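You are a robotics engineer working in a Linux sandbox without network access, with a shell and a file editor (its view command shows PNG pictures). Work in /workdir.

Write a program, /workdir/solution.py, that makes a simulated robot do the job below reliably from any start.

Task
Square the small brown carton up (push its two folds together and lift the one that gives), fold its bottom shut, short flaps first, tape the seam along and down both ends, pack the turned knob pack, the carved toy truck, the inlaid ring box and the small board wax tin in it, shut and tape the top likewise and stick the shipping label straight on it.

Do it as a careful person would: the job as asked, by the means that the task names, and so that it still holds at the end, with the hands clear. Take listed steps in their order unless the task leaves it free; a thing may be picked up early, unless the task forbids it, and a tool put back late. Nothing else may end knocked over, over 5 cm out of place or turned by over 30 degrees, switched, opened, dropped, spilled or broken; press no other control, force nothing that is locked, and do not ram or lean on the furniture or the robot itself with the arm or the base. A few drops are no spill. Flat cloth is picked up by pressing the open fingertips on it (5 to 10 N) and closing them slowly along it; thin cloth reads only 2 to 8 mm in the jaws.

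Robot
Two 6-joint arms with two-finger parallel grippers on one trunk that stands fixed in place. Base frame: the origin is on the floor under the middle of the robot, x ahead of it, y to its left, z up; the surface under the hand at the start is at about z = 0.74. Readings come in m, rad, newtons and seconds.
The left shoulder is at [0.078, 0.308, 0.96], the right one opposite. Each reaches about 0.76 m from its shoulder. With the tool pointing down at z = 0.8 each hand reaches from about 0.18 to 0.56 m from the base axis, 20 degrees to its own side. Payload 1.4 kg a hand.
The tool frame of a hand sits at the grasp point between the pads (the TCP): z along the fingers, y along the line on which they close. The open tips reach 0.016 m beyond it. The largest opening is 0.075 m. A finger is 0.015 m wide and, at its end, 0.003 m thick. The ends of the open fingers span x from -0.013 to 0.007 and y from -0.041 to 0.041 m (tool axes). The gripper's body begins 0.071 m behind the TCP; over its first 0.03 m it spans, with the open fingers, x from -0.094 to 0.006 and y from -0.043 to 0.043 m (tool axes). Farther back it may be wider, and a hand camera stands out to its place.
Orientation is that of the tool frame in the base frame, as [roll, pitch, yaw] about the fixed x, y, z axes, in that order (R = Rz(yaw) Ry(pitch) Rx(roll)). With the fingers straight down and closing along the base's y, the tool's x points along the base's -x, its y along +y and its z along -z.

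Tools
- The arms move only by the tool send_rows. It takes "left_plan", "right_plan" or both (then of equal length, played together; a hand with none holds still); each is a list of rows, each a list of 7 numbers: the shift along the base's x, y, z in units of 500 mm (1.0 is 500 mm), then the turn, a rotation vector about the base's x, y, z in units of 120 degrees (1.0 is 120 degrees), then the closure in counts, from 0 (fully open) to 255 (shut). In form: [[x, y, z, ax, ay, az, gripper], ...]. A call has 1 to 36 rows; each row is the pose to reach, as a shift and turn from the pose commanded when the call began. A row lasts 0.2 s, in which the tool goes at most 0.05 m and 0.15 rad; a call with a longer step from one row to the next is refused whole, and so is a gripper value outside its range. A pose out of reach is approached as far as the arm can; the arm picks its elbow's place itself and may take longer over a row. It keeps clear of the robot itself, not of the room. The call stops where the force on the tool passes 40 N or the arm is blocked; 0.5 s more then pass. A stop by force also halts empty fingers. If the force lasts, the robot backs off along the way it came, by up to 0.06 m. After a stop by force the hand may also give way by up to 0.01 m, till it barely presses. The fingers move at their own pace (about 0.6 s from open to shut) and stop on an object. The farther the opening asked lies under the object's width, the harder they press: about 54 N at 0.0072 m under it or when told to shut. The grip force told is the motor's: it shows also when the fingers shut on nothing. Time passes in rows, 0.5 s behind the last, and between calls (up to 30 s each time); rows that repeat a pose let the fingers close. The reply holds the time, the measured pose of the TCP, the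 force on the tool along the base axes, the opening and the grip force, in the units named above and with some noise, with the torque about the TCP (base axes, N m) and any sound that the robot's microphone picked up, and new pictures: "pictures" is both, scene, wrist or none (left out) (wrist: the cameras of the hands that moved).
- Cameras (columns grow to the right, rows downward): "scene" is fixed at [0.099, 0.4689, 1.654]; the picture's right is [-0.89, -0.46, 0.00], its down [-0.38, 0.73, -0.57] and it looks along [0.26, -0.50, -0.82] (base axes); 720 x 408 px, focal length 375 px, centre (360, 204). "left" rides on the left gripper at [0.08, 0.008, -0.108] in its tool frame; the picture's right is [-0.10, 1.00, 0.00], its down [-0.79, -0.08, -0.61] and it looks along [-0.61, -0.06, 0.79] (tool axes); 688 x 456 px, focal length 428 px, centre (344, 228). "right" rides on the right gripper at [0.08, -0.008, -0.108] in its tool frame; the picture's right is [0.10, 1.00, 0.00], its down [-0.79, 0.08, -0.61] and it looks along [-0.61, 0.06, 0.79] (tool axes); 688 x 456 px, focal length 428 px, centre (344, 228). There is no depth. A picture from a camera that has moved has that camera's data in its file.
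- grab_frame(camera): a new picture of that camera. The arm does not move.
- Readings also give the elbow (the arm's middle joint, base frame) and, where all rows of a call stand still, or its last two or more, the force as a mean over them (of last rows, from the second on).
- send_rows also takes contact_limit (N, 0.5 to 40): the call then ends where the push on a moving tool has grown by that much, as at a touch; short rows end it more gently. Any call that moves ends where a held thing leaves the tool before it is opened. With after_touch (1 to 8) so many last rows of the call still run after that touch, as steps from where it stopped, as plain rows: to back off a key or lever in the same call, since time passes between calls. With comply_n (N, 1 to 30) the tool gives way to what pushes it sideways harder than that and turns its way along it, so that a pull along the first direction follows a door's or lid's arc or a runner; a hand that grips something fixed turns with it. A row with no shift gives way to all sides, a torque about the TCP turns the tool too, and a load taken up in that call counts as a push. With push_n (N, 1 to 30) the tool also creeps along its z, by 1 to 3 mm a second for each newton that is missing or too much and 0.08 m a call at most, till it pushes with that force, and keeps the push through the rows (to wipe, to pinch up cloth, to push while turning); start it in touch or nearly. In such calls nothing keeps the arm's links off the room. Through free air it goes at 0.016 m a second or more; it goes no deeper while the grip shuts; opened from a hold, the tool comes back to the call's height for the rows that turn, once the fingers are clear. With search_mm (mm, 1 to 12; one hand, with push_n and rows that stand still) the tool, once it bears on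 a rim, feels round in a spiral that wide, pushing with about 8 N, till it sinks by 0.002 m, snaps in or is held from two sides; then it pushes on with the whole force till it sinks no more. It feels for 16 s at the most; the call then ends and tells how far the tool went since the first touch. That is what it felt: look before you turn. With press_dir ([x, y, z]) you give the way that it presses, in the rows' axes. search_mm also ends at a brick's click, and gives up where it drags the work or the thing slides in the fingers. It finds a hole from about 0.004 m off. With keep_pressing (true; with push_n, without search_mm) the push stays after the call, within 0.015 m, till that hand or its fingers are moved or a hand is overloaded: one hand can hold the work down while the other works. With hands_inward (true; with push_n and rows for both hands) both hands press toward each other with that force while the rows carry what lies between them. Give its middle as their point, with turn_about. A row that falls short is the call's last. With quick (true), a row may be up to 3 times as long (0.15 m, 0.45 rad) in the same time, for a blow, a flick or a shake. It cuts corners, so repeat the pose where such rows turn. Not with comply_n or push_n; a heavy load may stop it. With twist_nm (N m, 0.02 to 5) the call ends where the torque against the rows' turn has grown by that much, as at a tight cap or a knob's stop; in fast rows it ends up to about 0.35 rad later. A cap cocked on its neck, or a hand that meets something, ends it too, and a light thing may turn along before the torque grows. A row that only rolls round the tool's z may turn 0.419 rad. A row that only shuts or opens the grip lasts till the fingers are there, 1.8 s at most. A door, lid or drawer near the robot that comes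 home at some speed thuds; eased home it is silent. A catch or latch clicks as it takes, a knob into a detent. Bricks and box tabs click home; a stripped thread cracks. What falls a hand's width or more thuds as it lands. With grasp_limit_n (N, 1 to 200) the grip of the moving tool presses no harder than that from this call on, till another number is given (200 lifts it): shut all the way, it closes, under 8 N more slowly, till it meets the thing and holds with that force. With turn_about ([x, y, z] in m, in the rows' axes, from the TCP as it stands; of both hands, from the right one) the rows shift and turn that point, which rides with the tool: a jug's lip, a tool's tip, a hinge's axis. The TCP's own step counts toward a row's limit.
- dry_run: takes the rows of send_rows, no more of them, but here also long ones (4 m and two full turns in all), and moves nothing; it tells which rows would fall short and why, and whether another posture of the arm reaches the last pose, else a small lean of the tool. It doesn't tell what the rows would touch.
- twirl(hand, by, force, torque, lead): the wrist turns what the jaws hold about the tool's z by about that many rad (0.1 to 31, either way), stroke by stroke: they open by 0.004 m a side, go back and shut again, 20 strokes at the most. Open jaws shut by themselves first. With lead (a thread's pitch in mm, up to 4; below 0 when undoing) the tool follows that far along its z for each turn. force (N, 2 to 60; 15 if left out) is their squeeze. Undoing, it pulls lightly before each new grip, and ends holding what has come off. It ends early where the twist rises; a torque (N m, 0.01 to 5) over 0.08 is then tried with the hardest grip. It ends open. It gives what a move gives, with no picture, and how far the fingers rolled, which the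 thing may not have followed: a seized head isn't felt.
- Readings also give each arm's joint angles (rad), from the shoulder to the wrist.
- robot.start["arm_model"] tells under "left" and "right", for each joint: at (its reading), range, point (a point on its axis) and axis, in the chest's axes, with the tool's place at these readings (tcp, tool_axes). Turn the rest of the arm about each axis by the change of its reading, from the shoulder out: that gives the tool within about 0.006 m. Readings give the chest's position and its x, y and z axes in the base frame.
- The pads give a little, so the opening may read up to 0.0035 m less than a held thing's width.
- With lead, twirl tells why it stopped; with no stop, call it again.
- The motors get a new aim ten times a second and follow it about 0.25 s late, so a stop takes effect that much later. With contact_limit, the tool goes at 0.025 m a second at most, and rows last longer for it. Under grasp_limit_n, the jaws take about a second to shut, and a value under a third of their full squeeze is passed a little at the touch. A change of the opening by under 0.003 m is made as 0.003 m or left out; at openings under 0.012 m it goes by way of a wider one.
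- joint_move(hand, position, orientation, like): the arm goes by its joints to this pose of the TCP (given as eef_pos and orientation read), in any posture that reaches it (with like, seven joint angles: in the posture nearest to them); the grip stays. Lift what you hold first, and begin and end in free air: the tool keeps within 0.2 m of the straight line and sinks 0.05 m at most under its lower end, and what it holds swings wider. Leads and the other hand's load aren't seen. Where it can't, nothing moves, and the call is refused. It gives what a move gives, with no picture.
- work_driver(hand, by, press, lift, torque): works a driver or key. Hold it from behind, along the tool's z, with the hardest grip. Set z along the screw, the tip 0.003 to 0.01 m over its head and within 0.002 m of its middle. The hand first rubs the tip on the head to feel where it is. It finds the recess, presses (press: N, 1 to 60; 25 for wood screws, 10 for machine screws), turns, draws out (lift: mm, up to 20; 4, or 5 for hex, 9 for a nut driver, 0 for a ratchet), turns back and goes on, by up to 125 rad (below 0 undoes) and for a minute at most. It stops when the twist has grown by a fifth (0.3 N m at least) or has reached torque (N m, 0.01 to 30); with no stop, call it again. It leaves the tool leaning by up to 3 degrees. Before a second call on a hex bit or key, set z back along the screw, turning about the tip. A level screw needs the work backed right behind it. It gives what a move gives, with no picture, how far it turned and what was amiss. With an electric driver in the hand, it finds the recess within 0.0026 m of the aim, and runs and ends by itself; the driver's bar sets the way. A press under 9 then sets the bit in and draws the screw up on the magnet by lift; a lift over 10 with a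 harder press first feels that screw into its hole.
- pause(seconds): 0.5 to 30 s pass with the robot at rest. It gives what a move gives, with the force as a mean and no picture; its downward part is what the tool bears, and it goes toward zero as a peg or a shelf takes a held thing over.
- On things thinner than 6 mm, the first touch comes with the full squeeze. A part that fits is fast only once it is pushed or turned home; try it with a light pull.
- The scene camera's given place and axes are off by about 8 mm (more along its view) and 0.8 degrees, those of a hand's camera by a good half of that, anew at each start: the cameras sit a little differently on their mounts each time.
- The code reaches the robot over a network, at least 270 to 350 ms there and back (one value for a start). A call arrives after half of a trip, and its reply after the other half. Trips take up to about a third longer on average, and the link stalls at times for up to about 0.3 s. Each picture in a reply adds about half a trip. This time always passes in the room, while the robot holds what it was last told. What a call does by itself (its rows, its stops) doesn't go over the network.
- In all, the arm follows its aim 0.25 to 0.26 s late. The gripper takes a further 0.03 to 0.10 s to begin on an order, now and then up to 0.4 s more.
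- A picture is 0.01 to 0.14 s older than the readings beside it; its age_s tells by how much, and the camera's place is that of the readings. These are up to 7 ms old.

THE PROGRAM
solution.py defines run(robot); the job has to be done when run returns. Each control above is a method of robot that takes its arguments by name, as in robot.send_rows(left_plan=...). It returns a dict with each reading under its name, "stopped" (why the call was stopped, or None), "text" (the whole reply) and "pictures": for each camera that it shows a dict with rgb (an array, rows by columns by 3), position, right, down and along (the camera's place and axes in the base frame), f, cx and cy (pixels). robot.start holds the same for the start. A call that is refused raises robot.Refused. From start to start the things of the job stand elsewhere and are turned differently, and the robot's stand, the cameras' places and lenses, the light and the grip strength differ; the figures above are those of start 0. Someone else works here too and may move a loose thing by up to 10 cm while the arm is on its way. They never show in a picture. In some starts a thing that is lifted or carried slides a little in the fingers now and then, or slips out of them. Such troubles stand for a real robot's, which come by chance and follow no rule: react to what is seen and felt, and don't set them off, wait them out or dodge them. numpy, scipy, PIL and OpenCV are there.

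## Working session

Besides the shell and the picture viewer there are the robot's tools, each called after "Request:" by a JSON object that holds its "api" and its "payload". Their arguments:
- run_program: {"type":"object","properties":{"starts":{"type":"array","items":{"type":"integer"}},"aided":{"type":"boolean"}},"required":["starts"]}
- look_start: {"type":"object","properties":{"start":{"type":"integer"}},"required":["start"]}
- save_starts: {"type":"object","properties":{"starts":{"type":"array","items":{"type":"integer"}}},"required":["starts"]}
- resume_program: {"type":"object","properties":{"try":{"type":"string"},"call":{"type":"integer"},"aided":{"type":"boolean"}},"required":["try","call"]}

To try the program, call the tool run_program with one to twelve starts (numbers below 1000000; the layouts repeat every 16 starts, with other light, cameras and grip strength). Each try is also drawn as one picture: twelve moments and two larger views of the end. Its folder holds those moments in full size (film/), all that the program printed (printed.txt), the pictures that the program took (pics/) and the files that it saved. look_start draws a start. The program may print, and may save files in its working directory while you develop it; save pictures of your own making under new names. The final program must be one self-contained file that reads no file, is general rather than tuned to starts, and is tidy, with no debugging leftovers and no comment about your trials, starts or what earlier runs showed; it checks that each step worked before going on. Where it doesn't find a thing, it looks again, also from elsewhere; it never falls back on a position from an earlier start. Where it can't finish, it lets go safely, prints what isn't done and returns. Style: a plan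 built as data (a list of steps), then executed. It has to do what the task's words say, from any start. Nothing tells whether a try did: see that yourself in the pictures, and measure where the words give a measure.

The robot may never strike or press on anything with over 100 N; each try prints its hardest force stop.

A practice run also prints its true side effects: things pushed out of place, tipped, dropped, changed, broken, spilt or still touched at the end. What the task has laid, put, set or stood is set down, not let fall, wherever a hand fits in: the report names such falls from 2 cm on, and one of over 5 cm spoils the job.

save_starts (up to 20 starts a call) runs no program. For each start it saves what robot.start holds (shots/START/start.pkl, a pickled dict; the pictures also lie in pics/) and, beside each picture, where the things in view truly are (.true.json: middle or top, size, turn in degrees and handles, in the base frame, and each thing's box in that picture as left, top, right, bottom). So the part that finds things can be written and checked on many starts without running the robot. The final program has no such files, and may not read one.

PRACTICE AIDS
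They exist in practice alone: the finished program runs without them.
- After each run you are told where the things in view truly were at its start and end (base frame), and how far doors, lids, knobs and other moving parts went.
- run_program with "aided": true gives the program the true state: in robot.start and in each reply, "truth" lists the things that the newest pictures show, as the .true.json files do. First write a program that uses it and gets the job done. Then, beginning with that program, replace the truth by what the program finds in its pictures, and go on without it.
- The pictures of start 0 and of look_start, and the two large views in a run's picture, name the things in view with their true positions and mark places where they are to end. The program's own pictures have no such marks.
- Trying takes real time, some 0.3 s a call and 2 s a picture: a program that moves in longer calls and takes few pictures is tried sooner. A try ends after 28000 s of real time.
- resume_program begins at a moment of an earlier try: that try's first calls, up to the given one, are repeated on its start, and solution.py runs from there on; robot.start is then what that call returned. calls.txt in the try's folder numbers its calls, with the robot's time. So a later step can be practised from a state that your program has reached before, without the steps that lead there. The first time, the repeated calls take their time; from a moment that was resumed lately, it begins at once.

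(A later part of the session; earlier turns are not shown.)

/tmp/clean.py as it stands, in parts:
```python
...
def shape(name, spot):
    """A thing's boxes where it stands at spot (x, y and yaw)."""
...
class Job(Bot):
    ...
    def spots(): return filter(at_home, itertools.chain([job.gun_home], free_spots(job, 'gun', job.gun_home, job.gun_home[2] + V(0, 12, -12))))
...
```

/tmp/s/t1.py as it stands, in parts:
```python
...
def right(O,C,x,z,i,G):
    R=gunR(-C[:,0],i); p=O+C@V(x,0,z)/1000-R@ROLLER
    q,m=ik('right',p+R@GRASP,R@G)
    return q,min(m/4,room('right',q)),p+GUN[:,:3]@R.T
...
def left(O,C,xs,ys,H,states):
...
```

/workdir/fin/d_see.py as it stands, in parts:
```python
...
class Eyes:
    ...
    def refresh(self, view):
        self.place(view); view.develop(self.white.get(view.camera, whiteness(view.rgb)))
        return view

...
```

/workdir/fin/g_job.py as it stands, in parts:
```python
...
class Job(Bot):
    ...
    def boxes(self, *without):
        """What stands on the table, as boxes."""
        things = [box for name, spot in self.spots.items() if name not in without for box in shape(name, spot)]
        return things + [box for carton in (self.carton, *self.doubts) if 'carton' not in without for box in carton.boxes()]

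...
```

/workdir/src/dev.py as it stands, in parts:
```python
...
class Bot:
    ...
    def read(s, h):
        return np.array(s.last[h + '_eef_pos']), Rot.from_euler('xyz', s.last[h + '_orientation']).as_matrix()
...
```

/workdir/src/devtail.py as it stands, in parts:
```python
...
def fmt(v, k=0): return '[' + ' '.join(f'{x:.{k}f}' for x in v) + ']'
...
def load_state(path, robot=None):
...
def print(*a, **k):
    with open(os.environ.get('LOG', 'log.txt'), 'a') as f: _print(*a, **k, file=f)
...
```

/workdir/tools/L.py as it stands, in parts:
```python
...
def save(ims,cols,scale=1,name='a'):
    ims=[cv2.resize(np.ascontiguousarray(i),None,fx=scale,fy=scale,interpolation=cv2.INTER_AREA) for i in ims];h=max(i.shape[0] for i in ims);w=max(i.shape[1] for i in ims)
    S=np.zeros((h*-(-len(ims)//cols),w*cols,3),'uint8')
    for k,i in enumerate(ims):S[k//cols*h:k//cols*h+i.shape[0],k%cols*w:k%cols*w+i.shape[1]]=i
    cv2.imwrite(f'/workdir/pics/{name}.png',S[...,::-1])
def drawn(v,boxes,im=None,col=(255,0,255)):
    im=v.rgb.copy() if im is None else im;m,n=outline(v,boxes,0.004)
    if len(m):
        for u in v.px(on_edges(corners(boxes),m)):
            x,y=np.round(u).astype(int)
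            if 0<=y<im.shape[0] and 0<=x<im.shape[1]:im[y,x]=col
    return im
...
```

```bash
cd /workdir && sed -n '1,/^class Squaring/p' fin/f_holds.py | head -150; sed -n '/^class Raising/,/^class Shifting/p' fin/f_holds.py;  sed -n '/^class Arrangement/,$p' fin/f_holds.py; grep -n -i "shelf" fin/*.py
```

```text
# ---------------------------------------------------------------- how the hands stand to the work

def lack(have, want, unit_of_lack):
    """By how much values fall short of what is wanted, as one number."""
    return norm(np.maximum(want - np.asarray(have), 0)) / unit_of_lack


def between(a, b, share): return a + (b - a) * share


class Room:
    """What a piece of work has to keep clear of: boxes, the table's near edge, the robot with its arms' joint offsets,
    and grasps that were missed."""

    def __init__(self, boxes, near, offsets, missed=()): self.boxes, self.near, self.offsets, self.missed = boxes, near, offsets, missed
    def keeps(self, points, mm): return lack(distance(points, self.boxes), mm / 1000, 0.006)
    def bears(self, points, mm): return lack(np.asarray(points)[..., 0], self.near + mm / 1000, 0.005)

    def strain(self, ways, work=(), mm=7):
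        """What stands against the hands being at these waypoints, with the boxes of the work about them."""
        strain, arms = [], []
        for hand, way in ways.items():
            q, margin = way.solve(hand)
            give = jacobian(hand, q, way.pt).T @ way.F / STIFF
            aims = q - self.offsets[hand] + np.outer((0, 1) if way.F.any() else 0, give)
            arms.append([balls(hand, aim) for aim in aims])
            points = hand_points(way.gap / 1000)
            P = way.p + (points[points[:, 2] < -0.01] - way.pt) @ way.R.T
            strain += [lack(np.r_[margin - 0.02, to_limits(aims).min(0)], 0.14, 0.05), lack(-abs(give), -0.14, 0.02),
                       lack(min(leeway(hand, *arm) for arm in arms[-1]), 0.011, 0.004), lack(arms[-1][0][0][3:5, 0], 0.07, 0.015),
                       lack(P[:, 2], TABLE + 0.008, 0.004), self.keeps(P, 15), lack(distance(P, work), mm / 1000, 0.004),
                       lack(arm_room(hand, q, [*self.boxes, *work]), 0.015, 0.005)]
        return strain + [lack([apart(*a[k], *b[k]) for k in (0, -1)], 0.011, 0.005) for a, b in itertools.combinations(arms, 2)]


class Sweep(Room):
    """Gathers the points near the table that a piece of work passes through."""

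    def __init__(self, *holds):
        super().__init__([], 0, dict.fromkeys(HANDS, 0))
        self.points = np.zeros((0, 3))
        for hold in holds: hold.strains(self)

    def keeps(self, points, mm):
        self.points = np.vstack([self.points, points[points[:, 2] < TABLE + 0.09]])
        return 0


class Hold:
    """The hands' waypoints for one piece of work. CHOICES is what is free in them: a likely value and a spread each."""
    CHOICES = {}

    def __init__(self, x, **given):
        vars(self).update(zip(self.CHOICES, x), choices=x, **given)

    @classmethod
    def suited(cls, room, start=(), **given):
        """The choices that strain the arms least; .left_over tells what strain remains."""
        likely, spread = np.array(list(cls.CHOICES.values()), float).T
        first = (np.r_[start, likely[len(start):]] - likely) / spread + 0.3
        fit = least_squares(lambda u: np.r_[cls(likely + u * spread, **given).strains(room), 0.5 * u], first, max_nfev=25, ftol=0.005)
        hold = cls(likely + fit.x * spread, **given)
        hold.left_over = fit.fun[:-len(likely)].max()
        return hold


class Dragging(Hold):
    """Both fingertips press on the flat carton and slide it towards the spot goal, 40 degrees at a time."""
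    CHOICES = dict(way_x=(0, 0.04), way_y=(0, 0.04), way_yaw=(0, 12), left_x=(-30, 40), left_y=(20, 40), left_tilt=(18, 6), left_roll=(0, 30),
                   right_x=(140, 40), right_y=(-20, 40), right_tilt=(8, 8), right_roll=(0, 30))
    MIDDLE, HALF = 75, V(160, 97)       # the x of what is pressed on, and its usable half sizes
    PRESS, PULL = 7, 2.8                # N
    LOST = V(0.004, 0.004, 3)           # by how much the carton usually falls short of a stroke

    @property
    def part(self): return 1 / math.ceil(abs(self.goal[2] - self.carton.spot[2]) / 40 + 0.01)

    def spot(self, share):
        bulge = V(self.way_x, self.way_y, self.way_yaw) * 4 * share * (1 - share)
        return shifted(between(shifted(self.carton.spot, self.MIDDLE), shifted(self.goal, self.MIDDLE), share) + bulge, -self.MIDDLE)

    def press(self, hand, share, up=0, effort=0, pull=ZERO, higher=0):
        x, y, tilt, roll = (getattr(self, f'{hand}_{part}') for part in ('x', 'y', 'tilt', 'roll'))
        top = BOARD + WIDTH * sin(self.carton.skew) * min(up / 30, 1) if self.carton.lying else self.carton.rim
        p = on_table(*self.spot(share))(x, y, top + BOARD + up + higher)
        return Way(p, tool(heading(p - shoulder(hand)), tilt, roll), 0, pull - UP * effort * self.PRESS)

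    def strains(self, room):
        tips = V((self.left_x, self.left_y), (self.right_x, self.right_y))
        strain = [lack(-outside(tips - V(self.MIDDLE, 0), self.HALF), 0, 5), lack(norm(tips[0] - tips[1]), 150, 15), lack((-self.left_tilt, -self.right_tilt), -28, 2)]
        for share in np.linspace(0, 1, 7)[1:]:
            carton = self.carton.but(spot=self.spot(share))
            strain += [room.keeps(skin(carton.boxes(), 0.04), 15), room.bears(carton.frame(self.MIDDLE), 60)]
        for share, up in ((0, 30), (0, 0), (self.part / 2, 0), (self.part, 0), (self.part, 30)):
            ways = {hand: self.press(hand, share, up, 1) for hand in HANDS}
            strain += room.strain(ways) + [room.bears([way.p for way in ways.values()], 25)]
        return strain


class Turning(Dragging):
    """The same on the shut upper end of the standing carton."""
    CHOICES = {**Dragging.CHOICES, 'way_x': (0, 0.01), 'way_y': (0, 0.01), 'left_x': (-75, 20), 'left_y': (0, 20), 'right_x': (75, 20), 'right_y': (0, 20)}
    MIDDLE, HALF, PRESS, PULL, LOST = 0, V(90, 45), 4.5, 3.4, V(0.004, 0.004, 7)


class Squaring(Hold):
class Raising(Hold):
    """The left hand pinches the lying carton's upper long flap, lifts the carton by it and stands it up at the spot goal."""
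    CHOICES = dict(x=(0, 25), az=(45, 8), dip=(16, 4), roll=(90, 5), yaw_share=(0.3, 0.3), way_x=(0, 0.04), way_y=(0, 0.04))
    LAG = 20        # how far the lower end may trail behind, mm

    def state(self, angle):
        """The frame of the carton's middle when it has been turned up by angle."""
        k, height = angle / 90, self.carton.but(lying=False).rim - HEIGHT / 2
        x, y = between(self.carton.middle.origin[:2], self.goal[:2], k) + V(self.way_x, self.way_y) * 4 * k * (1 - k)
        yaw = between(self.carton.spot[2], self.goal[2], k + (self.yaw_share - 0.5) * 4 * k * (1 - k))
        z = height * sin(angle) + (WIDTH / 2 + BOARD) * cos(angle) + np.interp(angle, (0, 20, 80, 90), (0, 14, 20, 0))
        return Frame(on_table(x, y)(0, 0, z), Rz(yaw) @ Rx(90 - angle))

    def bent(self, angle): return np.interp(angle, (0, 30, 80, 90), (self.dip, 2, 4, 0))

    def pinch(self, angle, gap=0):
        middle, bent = self.state(angle), self.bent(angle)
        flap = -bent if angle else self.carton.upper[2]
        hinge = V(self.x + WIDTH / 2 * cos(self.carton.skew), WIDTH / 2 * sin(self.carton.skew) + BOARD / 2, HEIGHT / 2)
        return Way(middle(*hinge + 63 * V(0, -sin(flap), cos(flap))), middle.R @ Rx(-90 - bent) @ tool(self.az, 90, self.roll), gap, pt=ZERO)

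    def strains(self, room):
        strain = []
        for angle in (0, 15, 30, 45, 60, 70, 80, 90):
            middle = self.state(angle); boxes = panels(middle, self.carton.skew, self.carton.upper, self.carton.lower)
            if angle % 30 == 0: strain += room.strain({'left': self.pinch(angle)}, boxes[:7] + boxes[8:], 3) + [room.bears(middle.origin, 60)]
            points, lag = skin(boxes, 0.04), Rz(middle.spot()[2]) @ V(0, self.LAG / 1000, 0)
            if angle: strain.append(room.keeps(np.vstack([points, points[points[:, 2] < TABLE + 0.1] + lag]), 15))
        return strain + room.strain({'left': self.pinch(0, 40).back(60)}) + room.strain({'left': self.pinch(90, 40).back(45)})


class Shifting(Raising):
class Arrangement(Hold):
    """Where the carton lies to be squared, where it stands to be shut and taped, and where it is tipped and laid down."""
    PARTS = (Squaring, Raising, ShortFolding, LongFolding, Taping, Tipping, Raising, ShortFolding, LongFolding, Taping)
    CHOICES = dict(flat_x=(0.44, 0.04), flat_y=(-0.1, 0.04), flat_yaw=(-85, 12), x=(0.42, 0.04), y=(-0.12, 0.04), yaw=(-35, 12),
                   tip_x=(0, 0.025), tip_y=(0, 0.025), tip_yaw=(-40, 12), laid_x=(0, 25), laid_y=(-20, 25), laid_yaw=(-5, 10),
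                   **{f'{k} {name}': choice for k, part in enumerate(PARTS) for name, choice in part.CHOICES.items()})

    def __init__(self, x, **given):
        super().__init__(x, **given)
        self.flat, self.standing = V(self.flat_x, self.flat_y, self.flat_yaw), V(self.x, self.y, self.yaw)
        self.tipping = self.standing + V(self.tip_x, self.tip_y, self.tip_yaw)
        self.laid = shifted(self.tipping, self.laid_x, self.laid_y, self.laid_yaw)

    def holds(self):
        shut, ends = V(90, 90, 90, 90), V(0, 85, 0, 85)
        inverted, upright = Carton(self.standing, False, 90), Carton(self.standing, False, 90, lower=shut)
        cartons = (Carton(self.flat), Carton(self.flat, skew=87), inverted, inverted.but(upper=ends), inverted,
                   inverted.but(spot=self.tipping, upper=shut), Carton(self.laid, skew=90, lower=shut), upright, upright.but(upper=ends), upright)
        for k, (part, carton) in enumerate(zip(self.PARTS, cartons)):
            x = [getattr(self, f'{k} {name}') for name in part.CHOICES]
            goal = {Raising: self.standing, Tipping: self.laid}.get(part, carton.spot)
            yield (k, *x, *carton.spot, *goal), part(x, carton=carton, goal=goal)

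    def to_come(self, carton):
        """The holds of the work that is still to be done on a carton in this state."""
        return [hold for _, hold in self.holds()][((2, 0), (7, 6))[int(carton.lower.min() > 45)][carton.lying]:]

    def strains(self, room):
        for key, hold in self.holds():
            if key not in self.known: self.known[key] = hold.strains(room)
        return [s for key, _ in self.holds() for s in self.known[key]]
fin/a_kin.py:104:SHELF = (V(-0.1, 0, 0.8335), LEVEL, V(0.265, 0.42, 0.0115))
fin/a_kin.py:178:    return (np.minimum(distance(X, [SHELF, MAST]), post) - r).min() - 0.011
fin/d_see.py:70:        clouds, own = [skin([SHELF], 0.05), skin([(V(-0.06, 0, 1.3), LEVEL, V(0.04, 0.04, 0.45))], 0.05)], []
fin/f_holds.py:286:            strain += room.strain({'left': left, 'right': right}) + [room.keeps(points, 15), lack(distance(points, [SHELF]), 0.02, 0.005)]
```

```bash
cd /workdir && sed -n '/^class Eyes/,$p' fin/d_see.py; cat tools/L.py; cat > /tmp/c1.py <<'E'
import sys; sys.path.insert(0,'/workdir'); exec(open('/workdir/tools/L.py').read())
for s in (66,91,76,74,78,77,63,88,81,73,83):
    j=load_state(f'runs/102_start{s}/s1.pkl')
    print(s,'R',fmt(np.degrees(j.right.offset),1),'L',fmt(np.degrees(j.left.offset),1), fmt(j.sides,2), f'{j.near:.2f}', fmt(j.spots['leaflet'],2), fmt(j.spots['gun'],3), fmt(j.T['red tape gun']['centre'],3) if 'red tape gun' in j.T else '')
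E
python3 /tmp/c1.py
```

```text
class Eyes:
    """The three cameras: the errors of their mounts, and the table's colour in each."""

    def __init__(self, bot):
        self.bot, self.white = bot, {}
        self.mounts = {camera: np.zeros(6) for camera in (*HANDS, 'scene')}

    def place(self, view):
        view.place(self.mounts[view.camera], {hand: arm.offset for hand, arm in self.bot.arms.items()})

    def refresh(self, view):
        self.place(view); view.develop(self.white.get(view.camera, whiteness(view.rgb)))
        return view

    def look(self, camera):
        return self.refresh(View(camera, self.bot.call('grab_frame', camera=camera)['pictures'][camera], self.bot.arms))

    def calibrate(self, views, spot, reaches, landmarks=()):
        """Finds joint offsets and camera mounts from views of the flat carton and of landmarks (spot and patches).

        Gives the carton, and the share of its outline that fits.
        """
        for camera in self.mounts:
            self.white[camera] = np.median([whiteness(v.rgb) for v in views if v.camera == camera], 0)
        for view in views: self.refresh(view)
        own = {hand: [v for v in views if v.camera == hand] for hand in HANDS}
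        tips = [(own[hand][0], *pair) for hand in HANDS for pair in fingertips(own[hand])]

        def build(x):
            for k, camera in enumerate(self.mounts): self.mounts[camera] = x[3 + 6 * k:9 + 6 * k]
            self.bot.left.offset, self.bot.right.offset = x[21:27], x[27:33]
            for view in views: self.place(view)
            return Carton(x[:3]).boxes()

        def more(x):
            poses = [fk(v.camera, v.arms[v.camera][0] + v.offsets[v.camera]) for v, _, _ in tips]
            misses = [np.repeat(v.px(p + R @ end) - uv, 8) / 2 for (v, end, uv), (p, R) in zip(tips, poses)]
            misses += [p.misses(at) / p.mm for at, (_, seen) in zip(x[33:].reshape(-1, 3), landmarks) for p in seen]
            return np.concatenate([[], *misses])

        mount, loose = V(3, 3, 5, 7, 7, 7) / 1000, V(0.03, 0.03, 4)
        spread = np.r_[loose, mount, mount, mount * 2.5, [0.02, 0.02, 0.02, 0.04, 0.04, 0.04] * 2, np.tile(loose, len(landmarks))]
        spots = np.ravel([at for at, _ in landmarks])
        x = np.r_[spot, *self.mounts.values(), self.bot.left.offset, self.bot.right.offset, spots]
        x, share = fit_outline(views, build, x, spread, reaches, more, likely=np.r_[spot, np.zeros(30), spots])
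        for view in views: self.refresh(view)
        for arm in self.bot.arms.values(): arm.q = arm.q_read + arm.offset
        return Carton(x[:3]), share
import glob,sys,os
TOOLS=1;sys.path.insert(0,'/workdir/tools')
exec(''.join(open(f).read() for f in sorted(glob.glob('/workdir/fin/*.py'))+['/workdir/src/devtail.py']))
def save(ims,cols,scale=1,name='a'):
    ims=[cv2.resize(np.ascontiguousarray(i),None,fx=scale,fy=scale,interpolation=cv2.INTER_AREA) for i in ims];h=max(i.shape[0] for i in ims);w=max(i.shape[1] for i in ims)
    S=np.zeros((h*-(-len(ims)//cols),w*cols,3),'uint8')
    for k,i in enumerate(ims):S[k//cols*h:k//cols*h+i.shape[0],k%cols*w:k%cols*w+i.shape[1]]=i
    cv2.imwrite(f'/workdir/pics/{name}.png',S[...,::-1])
def drawn(v,boxes,im=None,col=(255,0,255)):
    im=v.rgb.copy() if im is None else im;m,n=outline(v,boxes,0.004)
    if len(m):
        for u in v.px(on_edges(corners(boxes),m)):
            x,y=np.round(u).astype(int)
            if 0<=y<im.shape[0] and 0<=x<im.shape[1]:im[y,x]=col
    return im
def views_of(run,job,first=0,last=1e9):
    """Views rebuilt from a run's pictures (the other arm is taken to be at rest)."""
    import json,types
    out=[];ref={}
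    for f in sorted(glob.glob(f'/workdir/runs/{run}/pics/*.png'),key=lambda f:int(os.path.basename(f).split('_')[0])):
        if not first<=int(os.path.basename(f).split('_')[0])<=last: continue
        j=json.load(open(f[:-4]+'.json'));cam=f[:-4].split('_')[-1];j['rgb']=cv2.imread(f)[...,::-1].copy()
        arms={h:types.SimpleNamespace(q_read=REST[h].solve(h)[0],gap=75) for h in HANDS};v=View(cam,j,arms)
        if cam in HANDS:
            R=v.R@camera_axes(cam).T;v.arms[cam]=(ik(cam,v.p-R@CAMERA_AT[cam],R)[0],0.075)
        out.append(job.eyes.refresh(v))
    return out
66 R [-0.2 -0.1 -0.1 -0.4 -0.7 1.2] L [-0.3 0.7 -0.2 0.4 -2.6 -0.3] [-0.80 0.34] 0.28 [0.71 -0.22 -5.00] [0.565 -0.603 -23.675] [0.580 -0.600 0.769]
91 R [0.2 -0.6 0.6 -4.0 -0.4 4.8] L [-1.4 1.3 -0.8 -0.4 -0.6 -1.2] [-0.80 0.30] 0.20 [0.69 -0.32 0.00] [0.493 -0.610 3.244] [0.479 -0.619 0.769]
76 R [-0.5 0.5 -0.5 0.5 -1.2 -0.1] L [-0.9 -0.2 1.2 -0.0 -0.4 0.1] [-0.77 0.44] 0.19 [0.63 -0.32 5.00] [0.427 -0.496 13.646] [0.429 -0.498 0.769]
74 R [0.6 -0.3 0.4 1.5 0.5 -5.6] L [-0.4 0.6 -0.1 2.3 -0.0 -0.6] [-0.71 0.50] 0.23 [0.70 -0.17 0.00] [0.448 -0.374 3.289] [0.459 -0.375 0.769]
78 R [-0.3 -0.7 1.8 -0.9 -0.2 3.3] L [0.8 0.1 0.5 -0.0 1.6 -1.5] [-0.71 0.50] 0.15 [0.61 -0.18 0.00] [0.349 -0.430 -18.868] [0.360 -0.434 0.769]
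77 R [-2.5 -1.2 2.1 0.7 -0.9 0.5] L [2.9 -0.6 0.5 -2.5 2.4 1.7] [-0.80 0.33] 0.18 [0.64 -0.26 5.00] [0.353 -0.589 5.825] [0.381 -0.578 0.769]
63 R [-0.9 0.4 0.4 2.6 0.3 1.0] L [0.9 -0.1 0.4 0.5 -0.5 -2.2] [-0.76 0.44] 0.23 [0.67 -0.26 0.00] [0.489 -0.479 -23.740] [0.511 -0.475 0.769]
88 R [-0.9 -0.8 1.4 1.5 -0.8 -0.4] L [0.4 0.6 0.3 2.4 0.5 0.8] [-0.80 0.34] 0.27 [0.72 -0.35 5.00] [0.513 -0.548 21.815] [0.535 -0.545 0.769]
81 R [0.7 0.5 0.3 1.4 0.4 -1.5] L [0.9 0.8 -0.0 2.1 2.8 1.7] [-0.80 0.35] 0.15 [0.60 -0.26 5.00] [0.435 -0.580 5.412] [0.448 -0.583 0.769]
73 R [1.3 -1.3 1.1 -0.7 0.5 -2.9] L [-1.8 1.2 -0.4 4.2 -0.9 -1.5] [-0.75 0.45] 0.23 [0.71 -0.22 5.00] [0.477 -0.503 1.085] [0.476 -0.512 0.769]
83 R [-0.6 -0.4 1.0 -1.3 -1.1 0.5] L [0.3 0.9 0.4 -1.6 -0.0 -0.9] [-0.80 0.35] 0.16 [0.56 -0.35 5.00] [0.353 -0.569 -17.802] [0.356 -0.570 0.769]
```

```bash
cd /workdir && cat > /tmp/c2.py <<'E'
import sys; sys.path.insert(0,'/workdir'); exec(open('/workdir/tools/L.py').read())
j=load_state('runs/102_start66/s1.pkl')
vs=[j.eyes.refresh(v) for v in j.views]
print([v.camera for v in vs]); print({k:fmt(v*1000,1) for k,v in j.eyes.mounts.items()})
B=j.carton.boxes()
save([drawn(v,shape('gun',j.spots['gun']),drawn(v,B),(0,255,0)) for v in vs if v.camera!='left'],3,0.75)
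E
python3 /tmp/c2.py; sed -n '/^def locate/,/^def /p' fin/e_find.py
```

```text
['scene', 'right', 'right', 'right', 'right', 'right', 'right', 'right', 'right', 'right', 'left', 'left', 'left', 'left', 'left', 'left', 'left', 'left', 'left']
{'left': '[-1.4 -0.6 -4.4 -11.3 -2.6 -2.6]', 'right': '[-3.0 -2.5 -3.2 2.3 -2.9 1.4]', 'scene': '[0.1 -2.7 3.6 19.0 -1.4 0.3]'}
def locate(name, views, covering, near=None):
    """The spot of a thing in the views (or None) and its patches. The boxes covering hide what looks like it."""
    covered = [c + (SIGNS * (h + 0.004)) @ A.T for c, A, h in covering]
    parts = [[p for v in views for p in patches(v, colour, cloud, covered)] for colour, cloud in LOOKS[name]]
    seeds = [p for p in parts[0] if near is None or norm(p.at[:2] - near[:2]) < 0.2]
    best, offset = (9, None, []), LOOKS[name][0][1].mean(0) * V(1, 1, 0) / 1000
    while seeds:
        seed = max(seeds, key=lambda s: sum(p.free.sum() for p in seeds if norm(p.at - s.at) < 0.025))
        seeds = [p for p in seeds if norm(p.at - seed.at) > 0.025]
        own = [p for p in parts[0] if norm(p.at - seed.at) < 0.04] + [p for k in parts[1:] for p in k if 0.09 < norm(p.at - seed.at) < 0.17]

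        def misses(spot, scale): return softened(np.concatenate([p.misses(spot) for p in own]) / scale)

        middle = np.median([p.at for p in own if p.cloud is seed.cloud], 0)
        spot = min((V(*(middle - Rz(yaw) @ offset)[:2], yaw) for yaw in range(-180, 180, 10)), key=lambda s: norm(misses(s, 6)))
        for scale in (4, 1.5): spot = least_squares(misses, spot, args=(scale,), x_scale=V(0.001, 0.001, 1), max_nfev=12).x
        fitting = {p: (abs(p.misses(spot)) < 4 + p.mm).sum() for p in own}
        own = [p for p in own if fitting[p] > 0.6 * p.free.sum()]
        score = sum(map(fitting.get, own))
        if score > best[0] and len({id(p.cloud) for p in own}) == len(parts): best = score, spot, own
    return best[1:]


def paper(view):
```

View /workdir/pics/a.png

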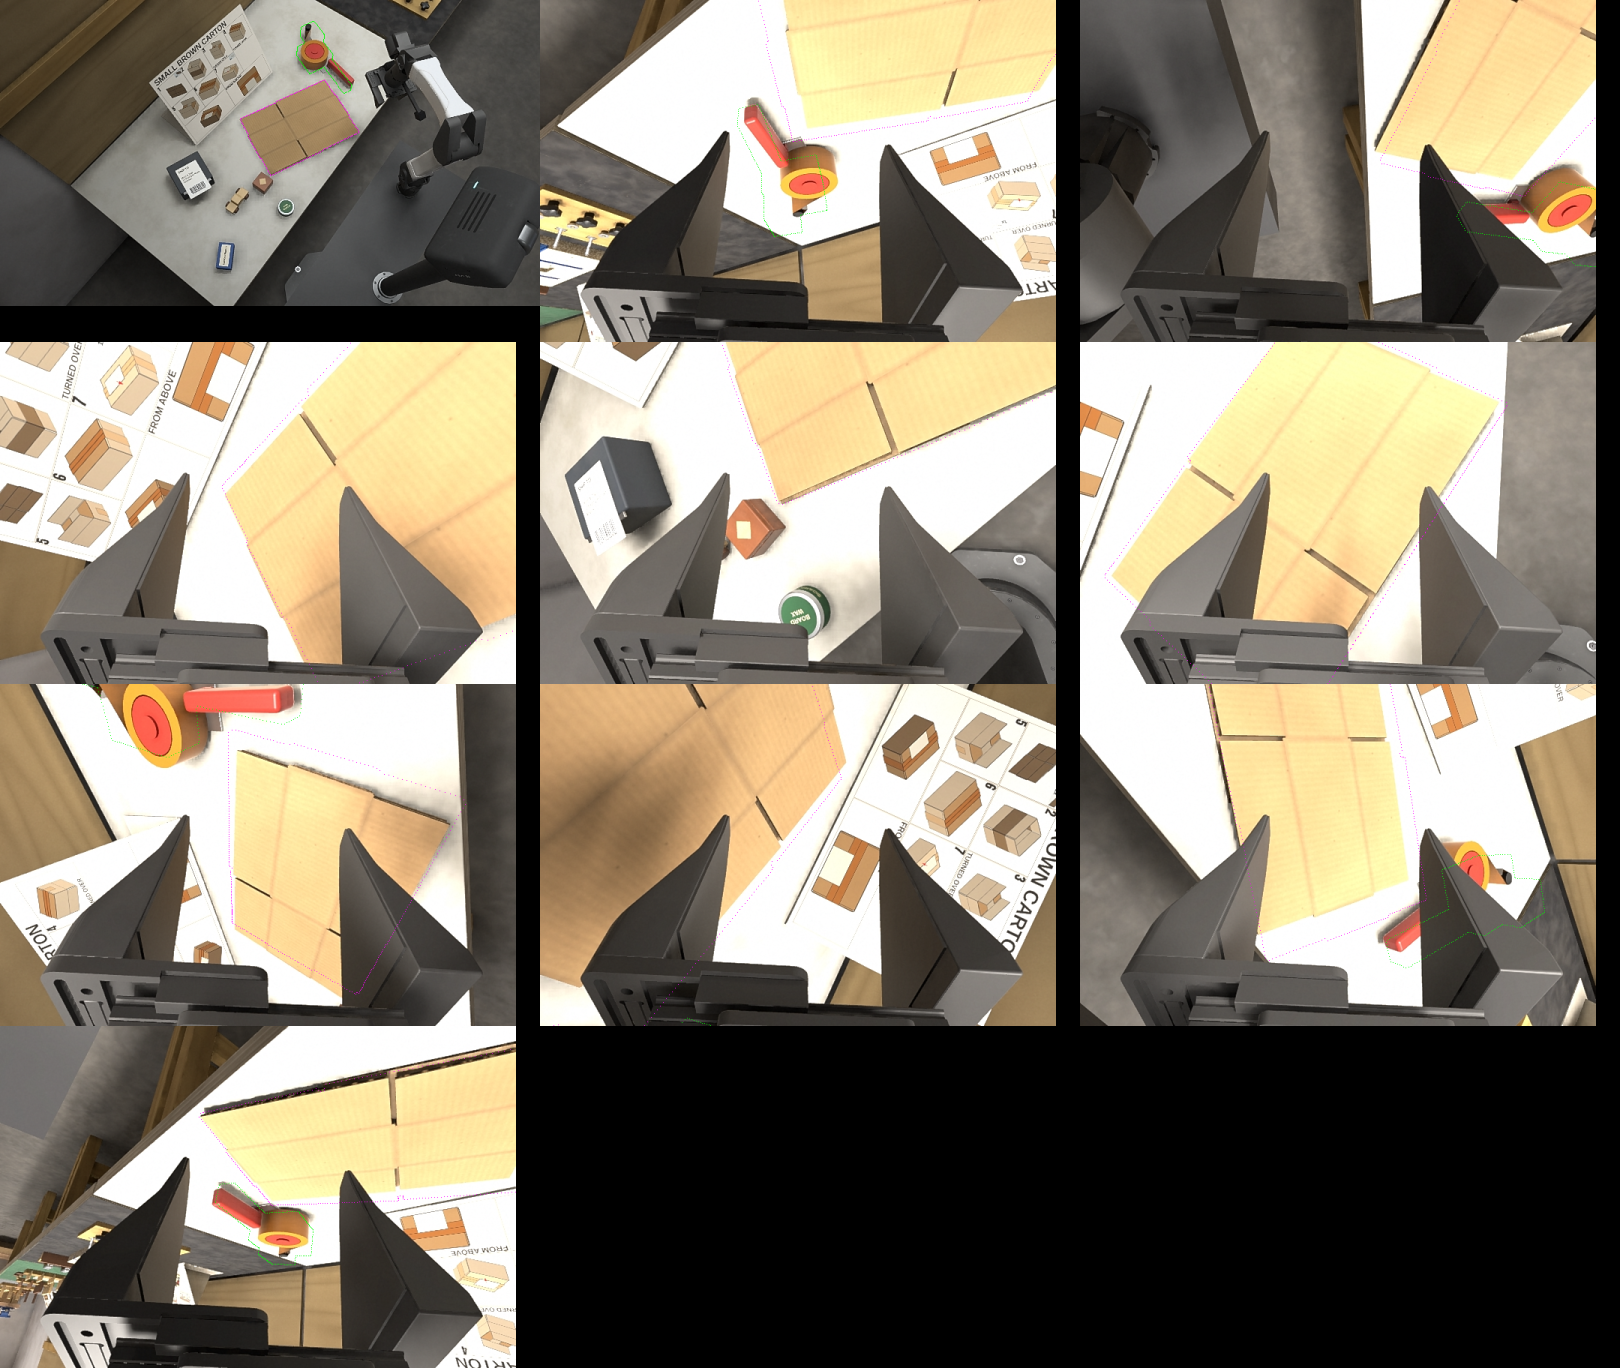

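```bash
cd /workdir && sed -n '1,/^class Eyes/p' fin/d_see.py
```

```text
# ---------------------------------------------------------------- seeing

HUES = {    # range of hue in degrees, range of colour strength, and least brightness
    'card': (50, 74, 0.2, 0.6, 0.4), 'tan': (50, 88, 0.14, 0.62, 0.3), 'brown': (18, 48, 0.24, 1.2, 0.06),
    'red': (-14, 18, 0.4, 3, 0.06), 'green': (120, 178, 0.18, 3, 0.06), 'blue': (200, 265, 0.25, 3, 0.06)}


def whiteness(rgb):
    """The colour of the table in a picture: that of its bluest part."""
    pixels = rgb[::3, ::3].reshape(-1, 3).astype(float)
    bright = pixels[(pixels[:, 2] >= np.percentile(pixels[:, 2], 85)) & (pixels.max(1) < 250)]
    white = np.median(bright if len(bright) else pixels, 0) + 2
    return white / white.max()


def grown(mask, pixels): return cv2.dilate(mask.astype('uint8'), np.ones((2 * pixels + 1,) * 2, 'uint8')) > 0


class View:
    """A picture, with the place of its camera and the arms as they were read."""

    def __init__(self, camera, picture, arms):
        self.camera, self.rgb, self.f = camera, picture['rgb'], picture['f']
        self.centre = V(picture['cx'] - 0.5, picture['cy'] - 0.5)
        u, _, vt = np.linalg.svd(np.array([picture['right'], picture['down'], picture['along']]).T)
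        self.told = self.p, self.R = V(*picture['position']), u @ vt
        self.arms = {hand: (arm.q_read, arm.gap / 1000) for hand, arm in arms.items()}

    def place(self, mount, offsets):
        """Corrects the camera's place by the error of its mount and by the arms' joint offsets."""
        p, R = self.told; R = R @ rotv(mount[3:]); p = p + R @ mount[:3]
        self.offsets = offsets
        if self.camera in HANDS:
            q = self.arms[self.camera][0]
            (p0, R0), (p1, R1) = fk(self.camera, q), fk(self.camera, q + offsets[self.camera])
            p, R = p1 + R1 @ R0.T @ (p - p0), R1 @ R0.T @ R
        self.p, self.R = p, R

    def develop(self, white):
        """Works out brightness, hue and colour strength against the table's colour, and what the robot hides."""
        rgb = (cv2.GaussianBlur(self.rgb.astype('float32'), (0, 0), 0.7) + 2) / white.astype('float32')
        self.hidden = self.robot_mask()
        rgb /= np.percentile(rgb.max(2)[~self.hidden], 88)
        red, green, blue = np.moveaxis(rgb + 0.01, 2, 0)
        a, b = np.log(red / green), np.log(green / blue)
        self.light, self.strength, self.hue = rgb.max(2), np.hypot(a, b), (np.degrees(np.arctan2(b, a)) + 60) % 360 - 60
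        self.brown = np.clip((red - blue) / (red + green + blue + 0.05) / 0.16, 0, 1)

    def px(self, X):
        v = (np.asarray(X) - self.p) @ self.R
        return v[..., :2] / np.maximum(v[..., 2:], 0.01) * self.f + self.centre

    def ray(self, uv):
        uv = (np.asarray(uv, float) - self.centre) / self.f
        return np.concatenate([uv, np.ones_like(uv[..., :1])], -1) @ self.R.T

    def on_level(self, uv, z):
        d = self.ray(uv)
        return self.p + d * ((z - self.p[2]) / np.minimum(d[..., 2:], -0.01))

    def cover(self, *clouds):
        """The pixels within the outlines of clouds of points."""
        mask = np.zeros(self.rgb.shape[:2], 'uint8')
        for X in clouds:
            X = X[(X - self.p) @ self.R[:, 2] > 0.02]
            if len(X) > 2: cv2.fillConvexPoly(mask, cv2.convexHull(np.clip(self.px(X), -2e4, 2e4).astype('int32')), 1)
        return mask > 0

    def robot_mask(self):
        clouds, own = [skin([SHELF], 0.05), skin([(V(-0.06, 0, 1.3), LEVEL, V(0.04, 0.04, 0.45))], 0.05)], []
        for hand, (q, gap) in self.arms.items():
            p, R, P, _ = chain(hand, q + self.offsets[hand])
            fingers = [p + finger_points(gap, side) @ R.T for side in (-1, 1)]
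            if hand == self.camera:
                own = fingers
                continue
            motor = links(hand, q + self.offsets[hand])[0][-1]
            limbs = [(P[0] - UP * 0.11, P[1], 0.05), (P[1], P[2], 0.045), (P[2], P[3], 0.05), (P[3], P[4], 0.045), (P[4], motor, 0.04)]
            clouds += [np.vstack([c + BALL * r for c in np.linspace(a, b, 4)]) for a, b, r in limbs]
            clouds += [p + part @ R.T for part in (PALM[:84], PALM[84:88], PALM[88:])] + fingers
        mask = grown(self.cover(*clouds), 4) | grown(self.cover(*own), 12)
        mask[380:] |= bool(own)
        return mask

    def colour(self, name):
        low, high, weak, strong, dark = HUES[name]
        return (self.hue > low) & (self.hue < high) & (self.strength > weak) & (self.strength < strong) & (self.light > dark)

    def sample(self, field, uv, outside=np.nan):
        uv = uv.astype('float32')
        return cv2.remap(field.astype('float32'), uv[..., 0], uv[..., 1], cv2.INTER_LINEAR, borderValue=outside)

    def card(self):
        """How brown each pixel is; unknown where the robot or a coloured thing is seen."""
        other = (self.strength > 0.25) & (self.light > 0.15) & ((self.hue < 40) | (self.hue > 110) | (self.strength > 0.75))
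        return np.where(self.hidden | other, np.nan, self.brown).astype('float32')


def ray_hits(origin, rays, boxes):
    """Whether each ray meets one of the boxes."""
    hit = np.zeros(len(rays), bool)
    for c, A, h in boxes:
        start, d = (origin - c) @ A, rays @ A + 1e-12
        a, b = (-h - start) / d, (h - start) / d
        enter = np.minimum(a, b).max(1)
        hit |= (enter < np.maximum(a, b).min(1)) & (enter > 0)
    return hit


def on_edges(C, marks):
    """The points that marks (box, corner, corner, share of the way) stand for among the corners C."""
    box, i, j = marks[:, :3].astype(int).T
    return C[box, i] * (1 - marks[:, 3:]) + C[box, j] * marks[:, 3:]


def outline(view, boxes, gap=0.008):
    """Marks on the boxes' common outline in a view, and the outward normals there."""
    C = corners(boxes)
    marks = np.array([(b, i, j, (k + 0.5) / n) for b in range(len(C)) for i, j in EDGES
                      for n in [int(norm(C[b, i] - C[b, j]) / gap)] for k in range(n)])
    X = on_edges(C, marks); uv = view.px(X)
    d = view.px(on_edges(C, marks + V(0, 0, 0, 0.01))) - uv
    n = d[:, ::-1] * V(1, -1) / (norm(d, axis=1)[:, None] + 1e-9)
    a, b, far_a, far_b = (ray_hits(view.p, view.ray(uv + n * k), boxes) for k in (0.15, -0.15, 4, -4))
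    good = (a != b) & (far_a == a) & (far_b == b) & ((X - view.p) @ view.R[:, 2] > 0.03)
    n[a] *= -1
    return marks[good], n[good]


def seek(view, field, uv, n, reach, width=3):
    """How far along n the field steps down from 1 to 0, whether it does, and whether it is known there."""
    k = np.arange(-reach - width, reach + width + 1); m = 2 * reach + 1
    profile = view.sample(field, uv[:, None] + n[:, None] * k[:, None])
    drop = sum(profile[:, width - j:width - j + m] - profile[:, width + j:width + j + m] for j in range(1, width + 1)) / width
    known = np.isfinite(drop[:, reach]); drop = np.nan_to_num(drop, nan=-1)
    i = np.argmax(drop - 0.3 * np.abs(k[width:-width]) / reach, 1).clip(1, m - 2)
    a, b, c = (drop[np.arange(len(uv)), i + j] for j in (-1, 0, 1))
    return i - reach + np.clip(0.5 * (c - a) / np.maximum(2 * b - a - c, 1e-3), -1, 1), (b > 0.45) & (np.minimum(a, c) > 0), known


def softened(misses):
    """Misses made smaller the larger they are, so that a few wild ones do not lead a fit."""
    return np.sign(misses) * np.sqrt(np.log1p(np.square(misses)))


def fit_outline(views, build, x, spread, reaches, more=lambda x: [], field=View.card, likely=None):
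    """Fits x so that the boxes build(x) lie on the outline of a field of the views, x staying within about spread
    of where it is likely.

    Gives x, and the share of the visible outline that then fits.
    """
    start, fields = x if likely is None else likely, [field(v) for v in views]
    for reach in reaches:
        boxes = build(x); C = corners(boxes); found = []; seen = fitting = 0
        for view, values in zip(views, fields):
            marks, n = outline(view, boxes)
            if not len(marks): continue
            uv = view.px(on_edges(C, marks))
            mm = view.f / norm(view.p - C.mean((0, 1))) / 1000
            d, good, known = seek(view, values, uv, n, max(3, int(reach * mm)))
            found.append((view, marks[good], n[good], (uv + n * d[:, None])[good]))
            seen += known.sum(); fitting += (good & (abs(d) < max(2, 3 * mm))).sum()

        def misses(x):
            C = corners(build(x))
            pixels = np.concatenate([((v.px(on_edges(C, m)) - uv) * n).sum(1) for v, m, n, uv in found] + [more(x)])
            return np.r_[0.4 * softened(pixels / max(1, reach / 8)), (x - start) / spread]

        fit = least_squares(misses, x, max_nfev=6, x_scale=spread)
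        x = fit.x
    build(x)
    return x, fitting / max(seen, 1)


GRID = np.stack(np.meshgrid(np.arange(0.05, 0.85, 0.004), np.arange(-0.8, 0.5, 0.004), [TABLE], indexing='ij'), -1)[:, :, 0]


def laid_on(view, field, X):
    """A field of a view at the points X; nan where those are not seen."""
    return np.where((X - view.p) @ view.R[:, 2] > 0.05, view.sample(np.where(view.hidden, np.nan, field), view.px(X)), np.nan)


def votes(views, field, X=GRID):
    """The mean of a field, less a half, over the views that see the points X."""
    laid = np.array([laid_on(v, field(v), X) for v in views])
    return (np.nansum(laid - 0.5, 0) / np.maximum(np.isfinite(laid).sum(0), 1)).astype('float32')


def best_match(values, patterns, yaws):
    """The score and the spot at which the worst of the patterns, functions of x and y in mm, matches values on GRID best."""
    u, v = np.meshgrid(*[np.arange(-62, 63) * 4.0] * 2, indexing='ij'); best = (-np.inf,)
    for yaw in yaws:
        kernels = patterns(np.stack([u * cos(yaw) + v * sin(yaw), v * cos(yaw) - u * sin(yaw)], -1))
        score = np.min([cv2.filter2D(values, -1, kernel.astype('float32'), borderType=cv2.BORDER_CONSTANT) for kernel in kernels], 0)
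        best = max(best, (score.max(), score.argmax(), yaw))
    return best[0], V(*GRID.reshape(-1, 3)[best[1], :2], best[2])


def flat_carton(views):
    """The rough spot of the flat carton: the rectangle with the most card in it and the least about it."""
    def pattern(X): return [2 * (outside(X, V(185, 126)) < 0) - 1 * (outside(X, V(185, 126)) < 24)]
    score, spot = best_match(votes(views, lambda v: v.colour('card')), pattern, range(-150, 30, 3))
    return shifted(spot, -75) if score > 800 else None


def fingertips(views):
    """Where a hand camera sees its open fingers' ends: pairs of tool point and pixel."""
    view, found = views[0], []
    dark = np.median([v.light for v in views], 0); p, R = fk(view.camera, view.arms[view.camera][0] + view.offsets[view.camera])
    for side in (-1, 1):
        end = V(0.007, side * 0.0393, 0.016); x, y = view.px(p + R @ end).astype(int) - 45
        window = dark[y:y + 100, x:x + 90]
        labels = cv2.connectedComponents((window < 0.5 * np.median(window[:10]) + 0.06).astype('uint8'))[1]
        rows, columns = np.nonzero((labels == np.bincount(labels[-1], labels[-1] > 0).argmax()) & (labels > 0))
        if len(rows) and rows.min() > 0: found.append((end, V(x + columns[rows < rows.min() + 4].mean(), y + rows.min() - 0.5)))
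    return found


class Eyes:
```

```bash
cd /workdir && sed -n '1,/^def locate/p' fin/e_find.py; sed -n '/^def paper/,$p' fin/e_find.py
```

```text
# ---------------------------------------------------------------- finding the things

LOOKS = {   # a thing's parts: their colour, and points on their skin in its frame
    'knob pack': [('blue', block(GOODS['knob pack'], (0, 0, 18)))],
    'ring box': [('brown', block(GOODS['ring box'], (0, 0, 19)))],
    'toy truck': [('tan', np.vstack([block((92, 28, 16), (0, 0, 15)), block((26, 28, 2), (0, 0, 37))]))],
    'wax tin': [('green', np.vstack([disc(23, 30), disc(26, 19), disc(26, 1)]))],
    'gun': [('red', disc(36, 54, *ROLL[:2])), ('red', block((124, 17, 35), ZERO) @ Rz(-4) + V(-84, -18, 28))]}
SYMMETRY = {'knob pack': 180, 'ring box': 90, 'toy truck': 180, 'wax tin': 1, 'gun': 360}
TIN_RIM = 0.013         # the grey rim that parts the tin's green top from its green side
COMPASS = np.array([(cos(a), sin(a)) for a in range(0, 360, 20)])


class Patch:
    """A patch of one colour in a view: how far it reaches in each direction, where its edge is not hidden."""

    def __init__(self, view, contour, blind, cloud):
        self.view, self.cloud = view, cloud
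        reach = contour @ COMPASS.T; ends = contour[reach.argmax(0)]
        self.reach, self.free = reach.max(0) + 0.5, ~blind[ends[:, 1], ends[:, 0]]
        self.at = view.on_level((contour.min(0) + contour.max(0)) / 2, TABLE + cloud[:, 2].mean() / 1000)
        self.mm = (self.at - view.p) @ view.R[:, 2] / view.f * 1000
        self.size = (self.reach[:9] + self.reach[9:]).max() * self.mm / norm(cloud[:, None] - cloud, axis=2).max()

    def misses(self, spot):
        """By how many mm the part's outline passes the patch's, were the thing at spot."""
        at = on_table(*spot)
        return ((self.view.px(at.origin + self.cloud @ at.R.T / 1000) @ COMPASS.T).max(0) - self.reach)[self.free] * self.mm


def patches(view, colour, cloud, covered):
    """The patches of a colour that are about as large as a part."""
    blind = view.hidden | view.cover(*covered)
    join = 3 + 2 * int(TIN_RIM * view.f / (view.p[2] - TABLE) / 2) * (colour == 'green')
    mask = cv2.morphologyEx((view.colour(colour) & ~blind).astype('uint8'), cv2.MORPH_OPEN, np.ones((2, 2), 'uint8'), anchor=(0, 0))
    mask = cv2.morphologyEx(np.roll(mask, (1, 1), (0, 1)), cv2.MORPH_CLOSE, np.ones((join, join), 'uint8'))
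    blind[[0, -1]] = blind[:, [0, -1]] = True; blind = grown(blind, 2)
    contours = [c[:, 0] for c in cv2.findContours(mask, cv2.RETR_EXTERNAL, cv2.CHAIN_APPROX_SIMPLE)[0] if cv2.contourArea(c) > 25]
    found = [Patch(view, c, blind, cloud) for c in contours]
    return [p for p in found if 0.45 < p.size < 1.35 and p.free.sum() > 6 and 0.13 < p.at[0] < 0.85 and -0.75 < p.at[1] < 0.5]


def locate(name, views, covering, near=None):
def paper(view):
    """How white each pixel is; unknown where the robot is seen."""
    return np.where(view.hidden, np.nan, np.clip((view.light - 0.45) / 0.35, 0, 1) * np.clip(1.3 - 1.6 * view.brown, 0, 1)).astype('float32')


def fit_label(views, spot, reaches):
    return fit_outline(views, lambda x: shape('feeder', x)[1:], spot, V(0.01, 0.01, 4), reaches, field=paper)


def feeder(views, near, left):
    """The rough spot of the label on its feeder: a white rectangle with a dark margin on each of three sides.

    The dark beyond the table's near and left edges is no margin.
    """
    def patterns(X):
        def mean_over(middle, half): return (outside(X - middle, half) < 0) / (outside(X - middle, half) < 0).sum()
        margins = (V(-49, 38), V(10, 45)), (V(49, 38), V(10, 45)), (V(0, 71), V(58, 13))
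        return [mean_over(V(0, 21), V(37, 35)) - mean_over(*margin) for margin in margins]
    whiteness = votes(views, paper, GRID + UP * LABEL_HEIGHT / 1000)
    whiteness[(GRID[..., 0] < near + 0.03) | (GRID[..., 1] > left - 0.02) | (GRID[..., 1] < -0.3)] = 0.5
    return best_match(whiteness, patterns, range(-180, 0, 4))[1]


def leaflet(views, covering):
    """The spot of the leaflet's foot: that of the leaning plane on which the views agree about its drawings."""
    y, s = np.meshgrid(np.arange(-0.35, 0.45, 0.005), np.arange(0.02, 0.24, 0.005))
    plane = np.stack([s * sin(LEAFLET_LEAN), y, s * cos(LEAFLET_LEAN)], -1)
    fields = [np.where(v.hidden | grown(v.cover(*corners(covering)), 4), np.nan, v.brown).astype('float32') for v in views]

    def agreement(x, yaw):
        X = V(x, -0.3, TABLE) + plane @ Rz(yaw).T
        laid = [np.where((X - v.p) @ v.R[:, 2] > 0.05, v.sample(f, v.px(X)), np.nan) for v, f in zip(views, fields)]
        marks = np.nan_to_num([cv2.blur(a, (3, 3)) - cv2.GaussianBlur(a, (11, 11), 4) for a in laid])
        return marks.sum(0) ** 2 - (marks ** 2).sum(0)

    x, yaw = max(itertools.product(np.arange(0.52, 0.9, 0.008), (-5, 0, 5)), key=lambda c: agreement(*c).sum())
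    weight = np.sqrt(np.maximum(agreement(x, yaw).sum(0), 0))
    return shifted(V(x, -0.3, yaw), 0, 1000 * y[0][np.convolve(weight, np.hanning(91) ** 0.3, 'same').argmax()])


def table_edges(views):
    """The x of the table's near edge, and the y of its right and left edges: where, going outward, the brightness steps down."""
    laid, x, y = np.array([laid_on(v, np.minimum(v.light, 0.9), GRID) for v in views]), GRID[:, 0, 0], GRID[0, :, 1]
    def stretch(values, start, end): return np.flatnonzero((values - start) * (values - end) < 0)[::1 if end > start else -1]

    def edge(lines, places):
        steps = np.ma.median(np.ma.masked_invalid(lines[..., :-6] - lines[..., 6:]).mean(0), 0).filled(0)
        peaks, _ = find_peaks(np.convolve(steps, np.hanning(7) / 3, 'same'), height=0.16)
        return places[3 + peaks[0]] if len(peaks) else places[-1]

    rows = stretch(x, 0.42, 0.132)
    near = edge(laid[:, rows][..., stretch(y, -0.6, 0.3)].swapaxes(1, 2), x[rows])
    lines = laid[:, stretch(x, near + 0.02, near + 0.4)]
    return near, [edge(lines[..., columns], y[columns]) for columns in (stretch(y, -0.55, -1), stretch(y, 0.15, 1))]


def fit_carton(views, carton):
    """The carton's state fitted to the views, and the share of its outline that fits."""
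    def state(x): return carton.but(spot=x[:3], skew=x[3], upper=x[4:8], lower=x[8:])
    squared = carton.skew > 20
    flaps = [np.where((angles < 60) & free, 4, 0.01) for angles, free in ((carton.upper, squared), (carton.lower, squared and carton.lying))]
    spread = np.r_[0.02, 0.02, 5, 8 if carton.skew > 6 and carton.lower.min() < 45 else 0.01, *flaps]
    x = np.r_[carton.spot, carton.skew, carton.upper, carton.lower]
    x, share = fit_outline(views, lambda x: state(x).boxes(), x, spread, (24, 14, 8, 5))
    return state(x), share


def card_measure(views):
    """A function of the carton's state: by how many square cm card outweighs other things within its outline in the views."""
    fields = [np.nan_to_num(view.card() - 0.5) for view in views]

    def shown(carton):
        C = corners(carton.boxes())
        return sum(field[v.cover(*C)].sum() * (100 * norm(v.p - carton.middle.origin) / v.f) ** 2 for v, field in zip(views, fields))
    return shown


def seen_carton(views, states):
    """The carton as the views show it, and the share of its outline that fits. It is sought about the states, the first
    being the likeliest; then each upper flap is tried open and folded."""
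    shown = card_measure(views)
    def best(fits): return max(fits, key=lambda fit: shown(fit[0]) + 8 * (fit is fits[0]))

    fit = best([fit_carton(views, state) for state in states])
    if fit[1] < 0.65: fit = best([fit] + [fit_carton(views, sought_carton(views, state)) for state in states])
    for _ in range(4 * (not fit[0].lying)):
        other = max(fit[0].variants(), key=shown)
        if shown(other) < shown(fit[0]) + 5: break
        last, fit = fit, best([fit, fit_carton(views, other)])
        if fit is last: break
    return fit


def sought_carton(views, carton):
    """The carton at the spot, up to 0.13 m from its own, where its outline best parts card from other things."""
    shifts = np.array([(x, y, 0) for x, y in itertools.product(np.arange(-0.128, 0.13, 0.008), repeat=2)])
    fields, best = [v.card() for v in views], (-np.inf,)
    for turn in range(-45, 46, 5):
        boxes, score = carton.but(spot=carton.spot + V(0, 0, turn)).boxes(), np.zeros(len(shifts))
        for view, field in zip(views, fields):
            marks, n = outline(view, boxes, 0.02)
            if not len(marks): continue
            uv = view.px(on_edges(corners(boxes), marks) + shifts[:, None]); n = n * 0.008 * view.f / norm(view.p - carton.middle.origin)
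            score += np.nansum(view.sample(field, uv - n) - view.sample(field, uv + n), 1)
        best = max(best, (score.max(), score.argmax(), turn))
    return carton.but(spot=carton.spot + V(*shifts[best[1], :2], best[2]))


def tape_contrast(views, at, across):
    """How much a place on the carton differs in colour from the card to either side of it; nan where it is not seen."""
    X = at + np.outer((-45, -8, 0, 8, 45), across) / 1000
    found = []
    for view in views:
        colours = np.array([laid_on(view, field, X[None])[0] for field in (view.strength, np.log(view.light))]).T
        found.append(norm(colours[1:4].mean(0) - colours[[0, 4]], axis=1).min())
    return np.fmax.reduce(found, initial=np.nan)
```

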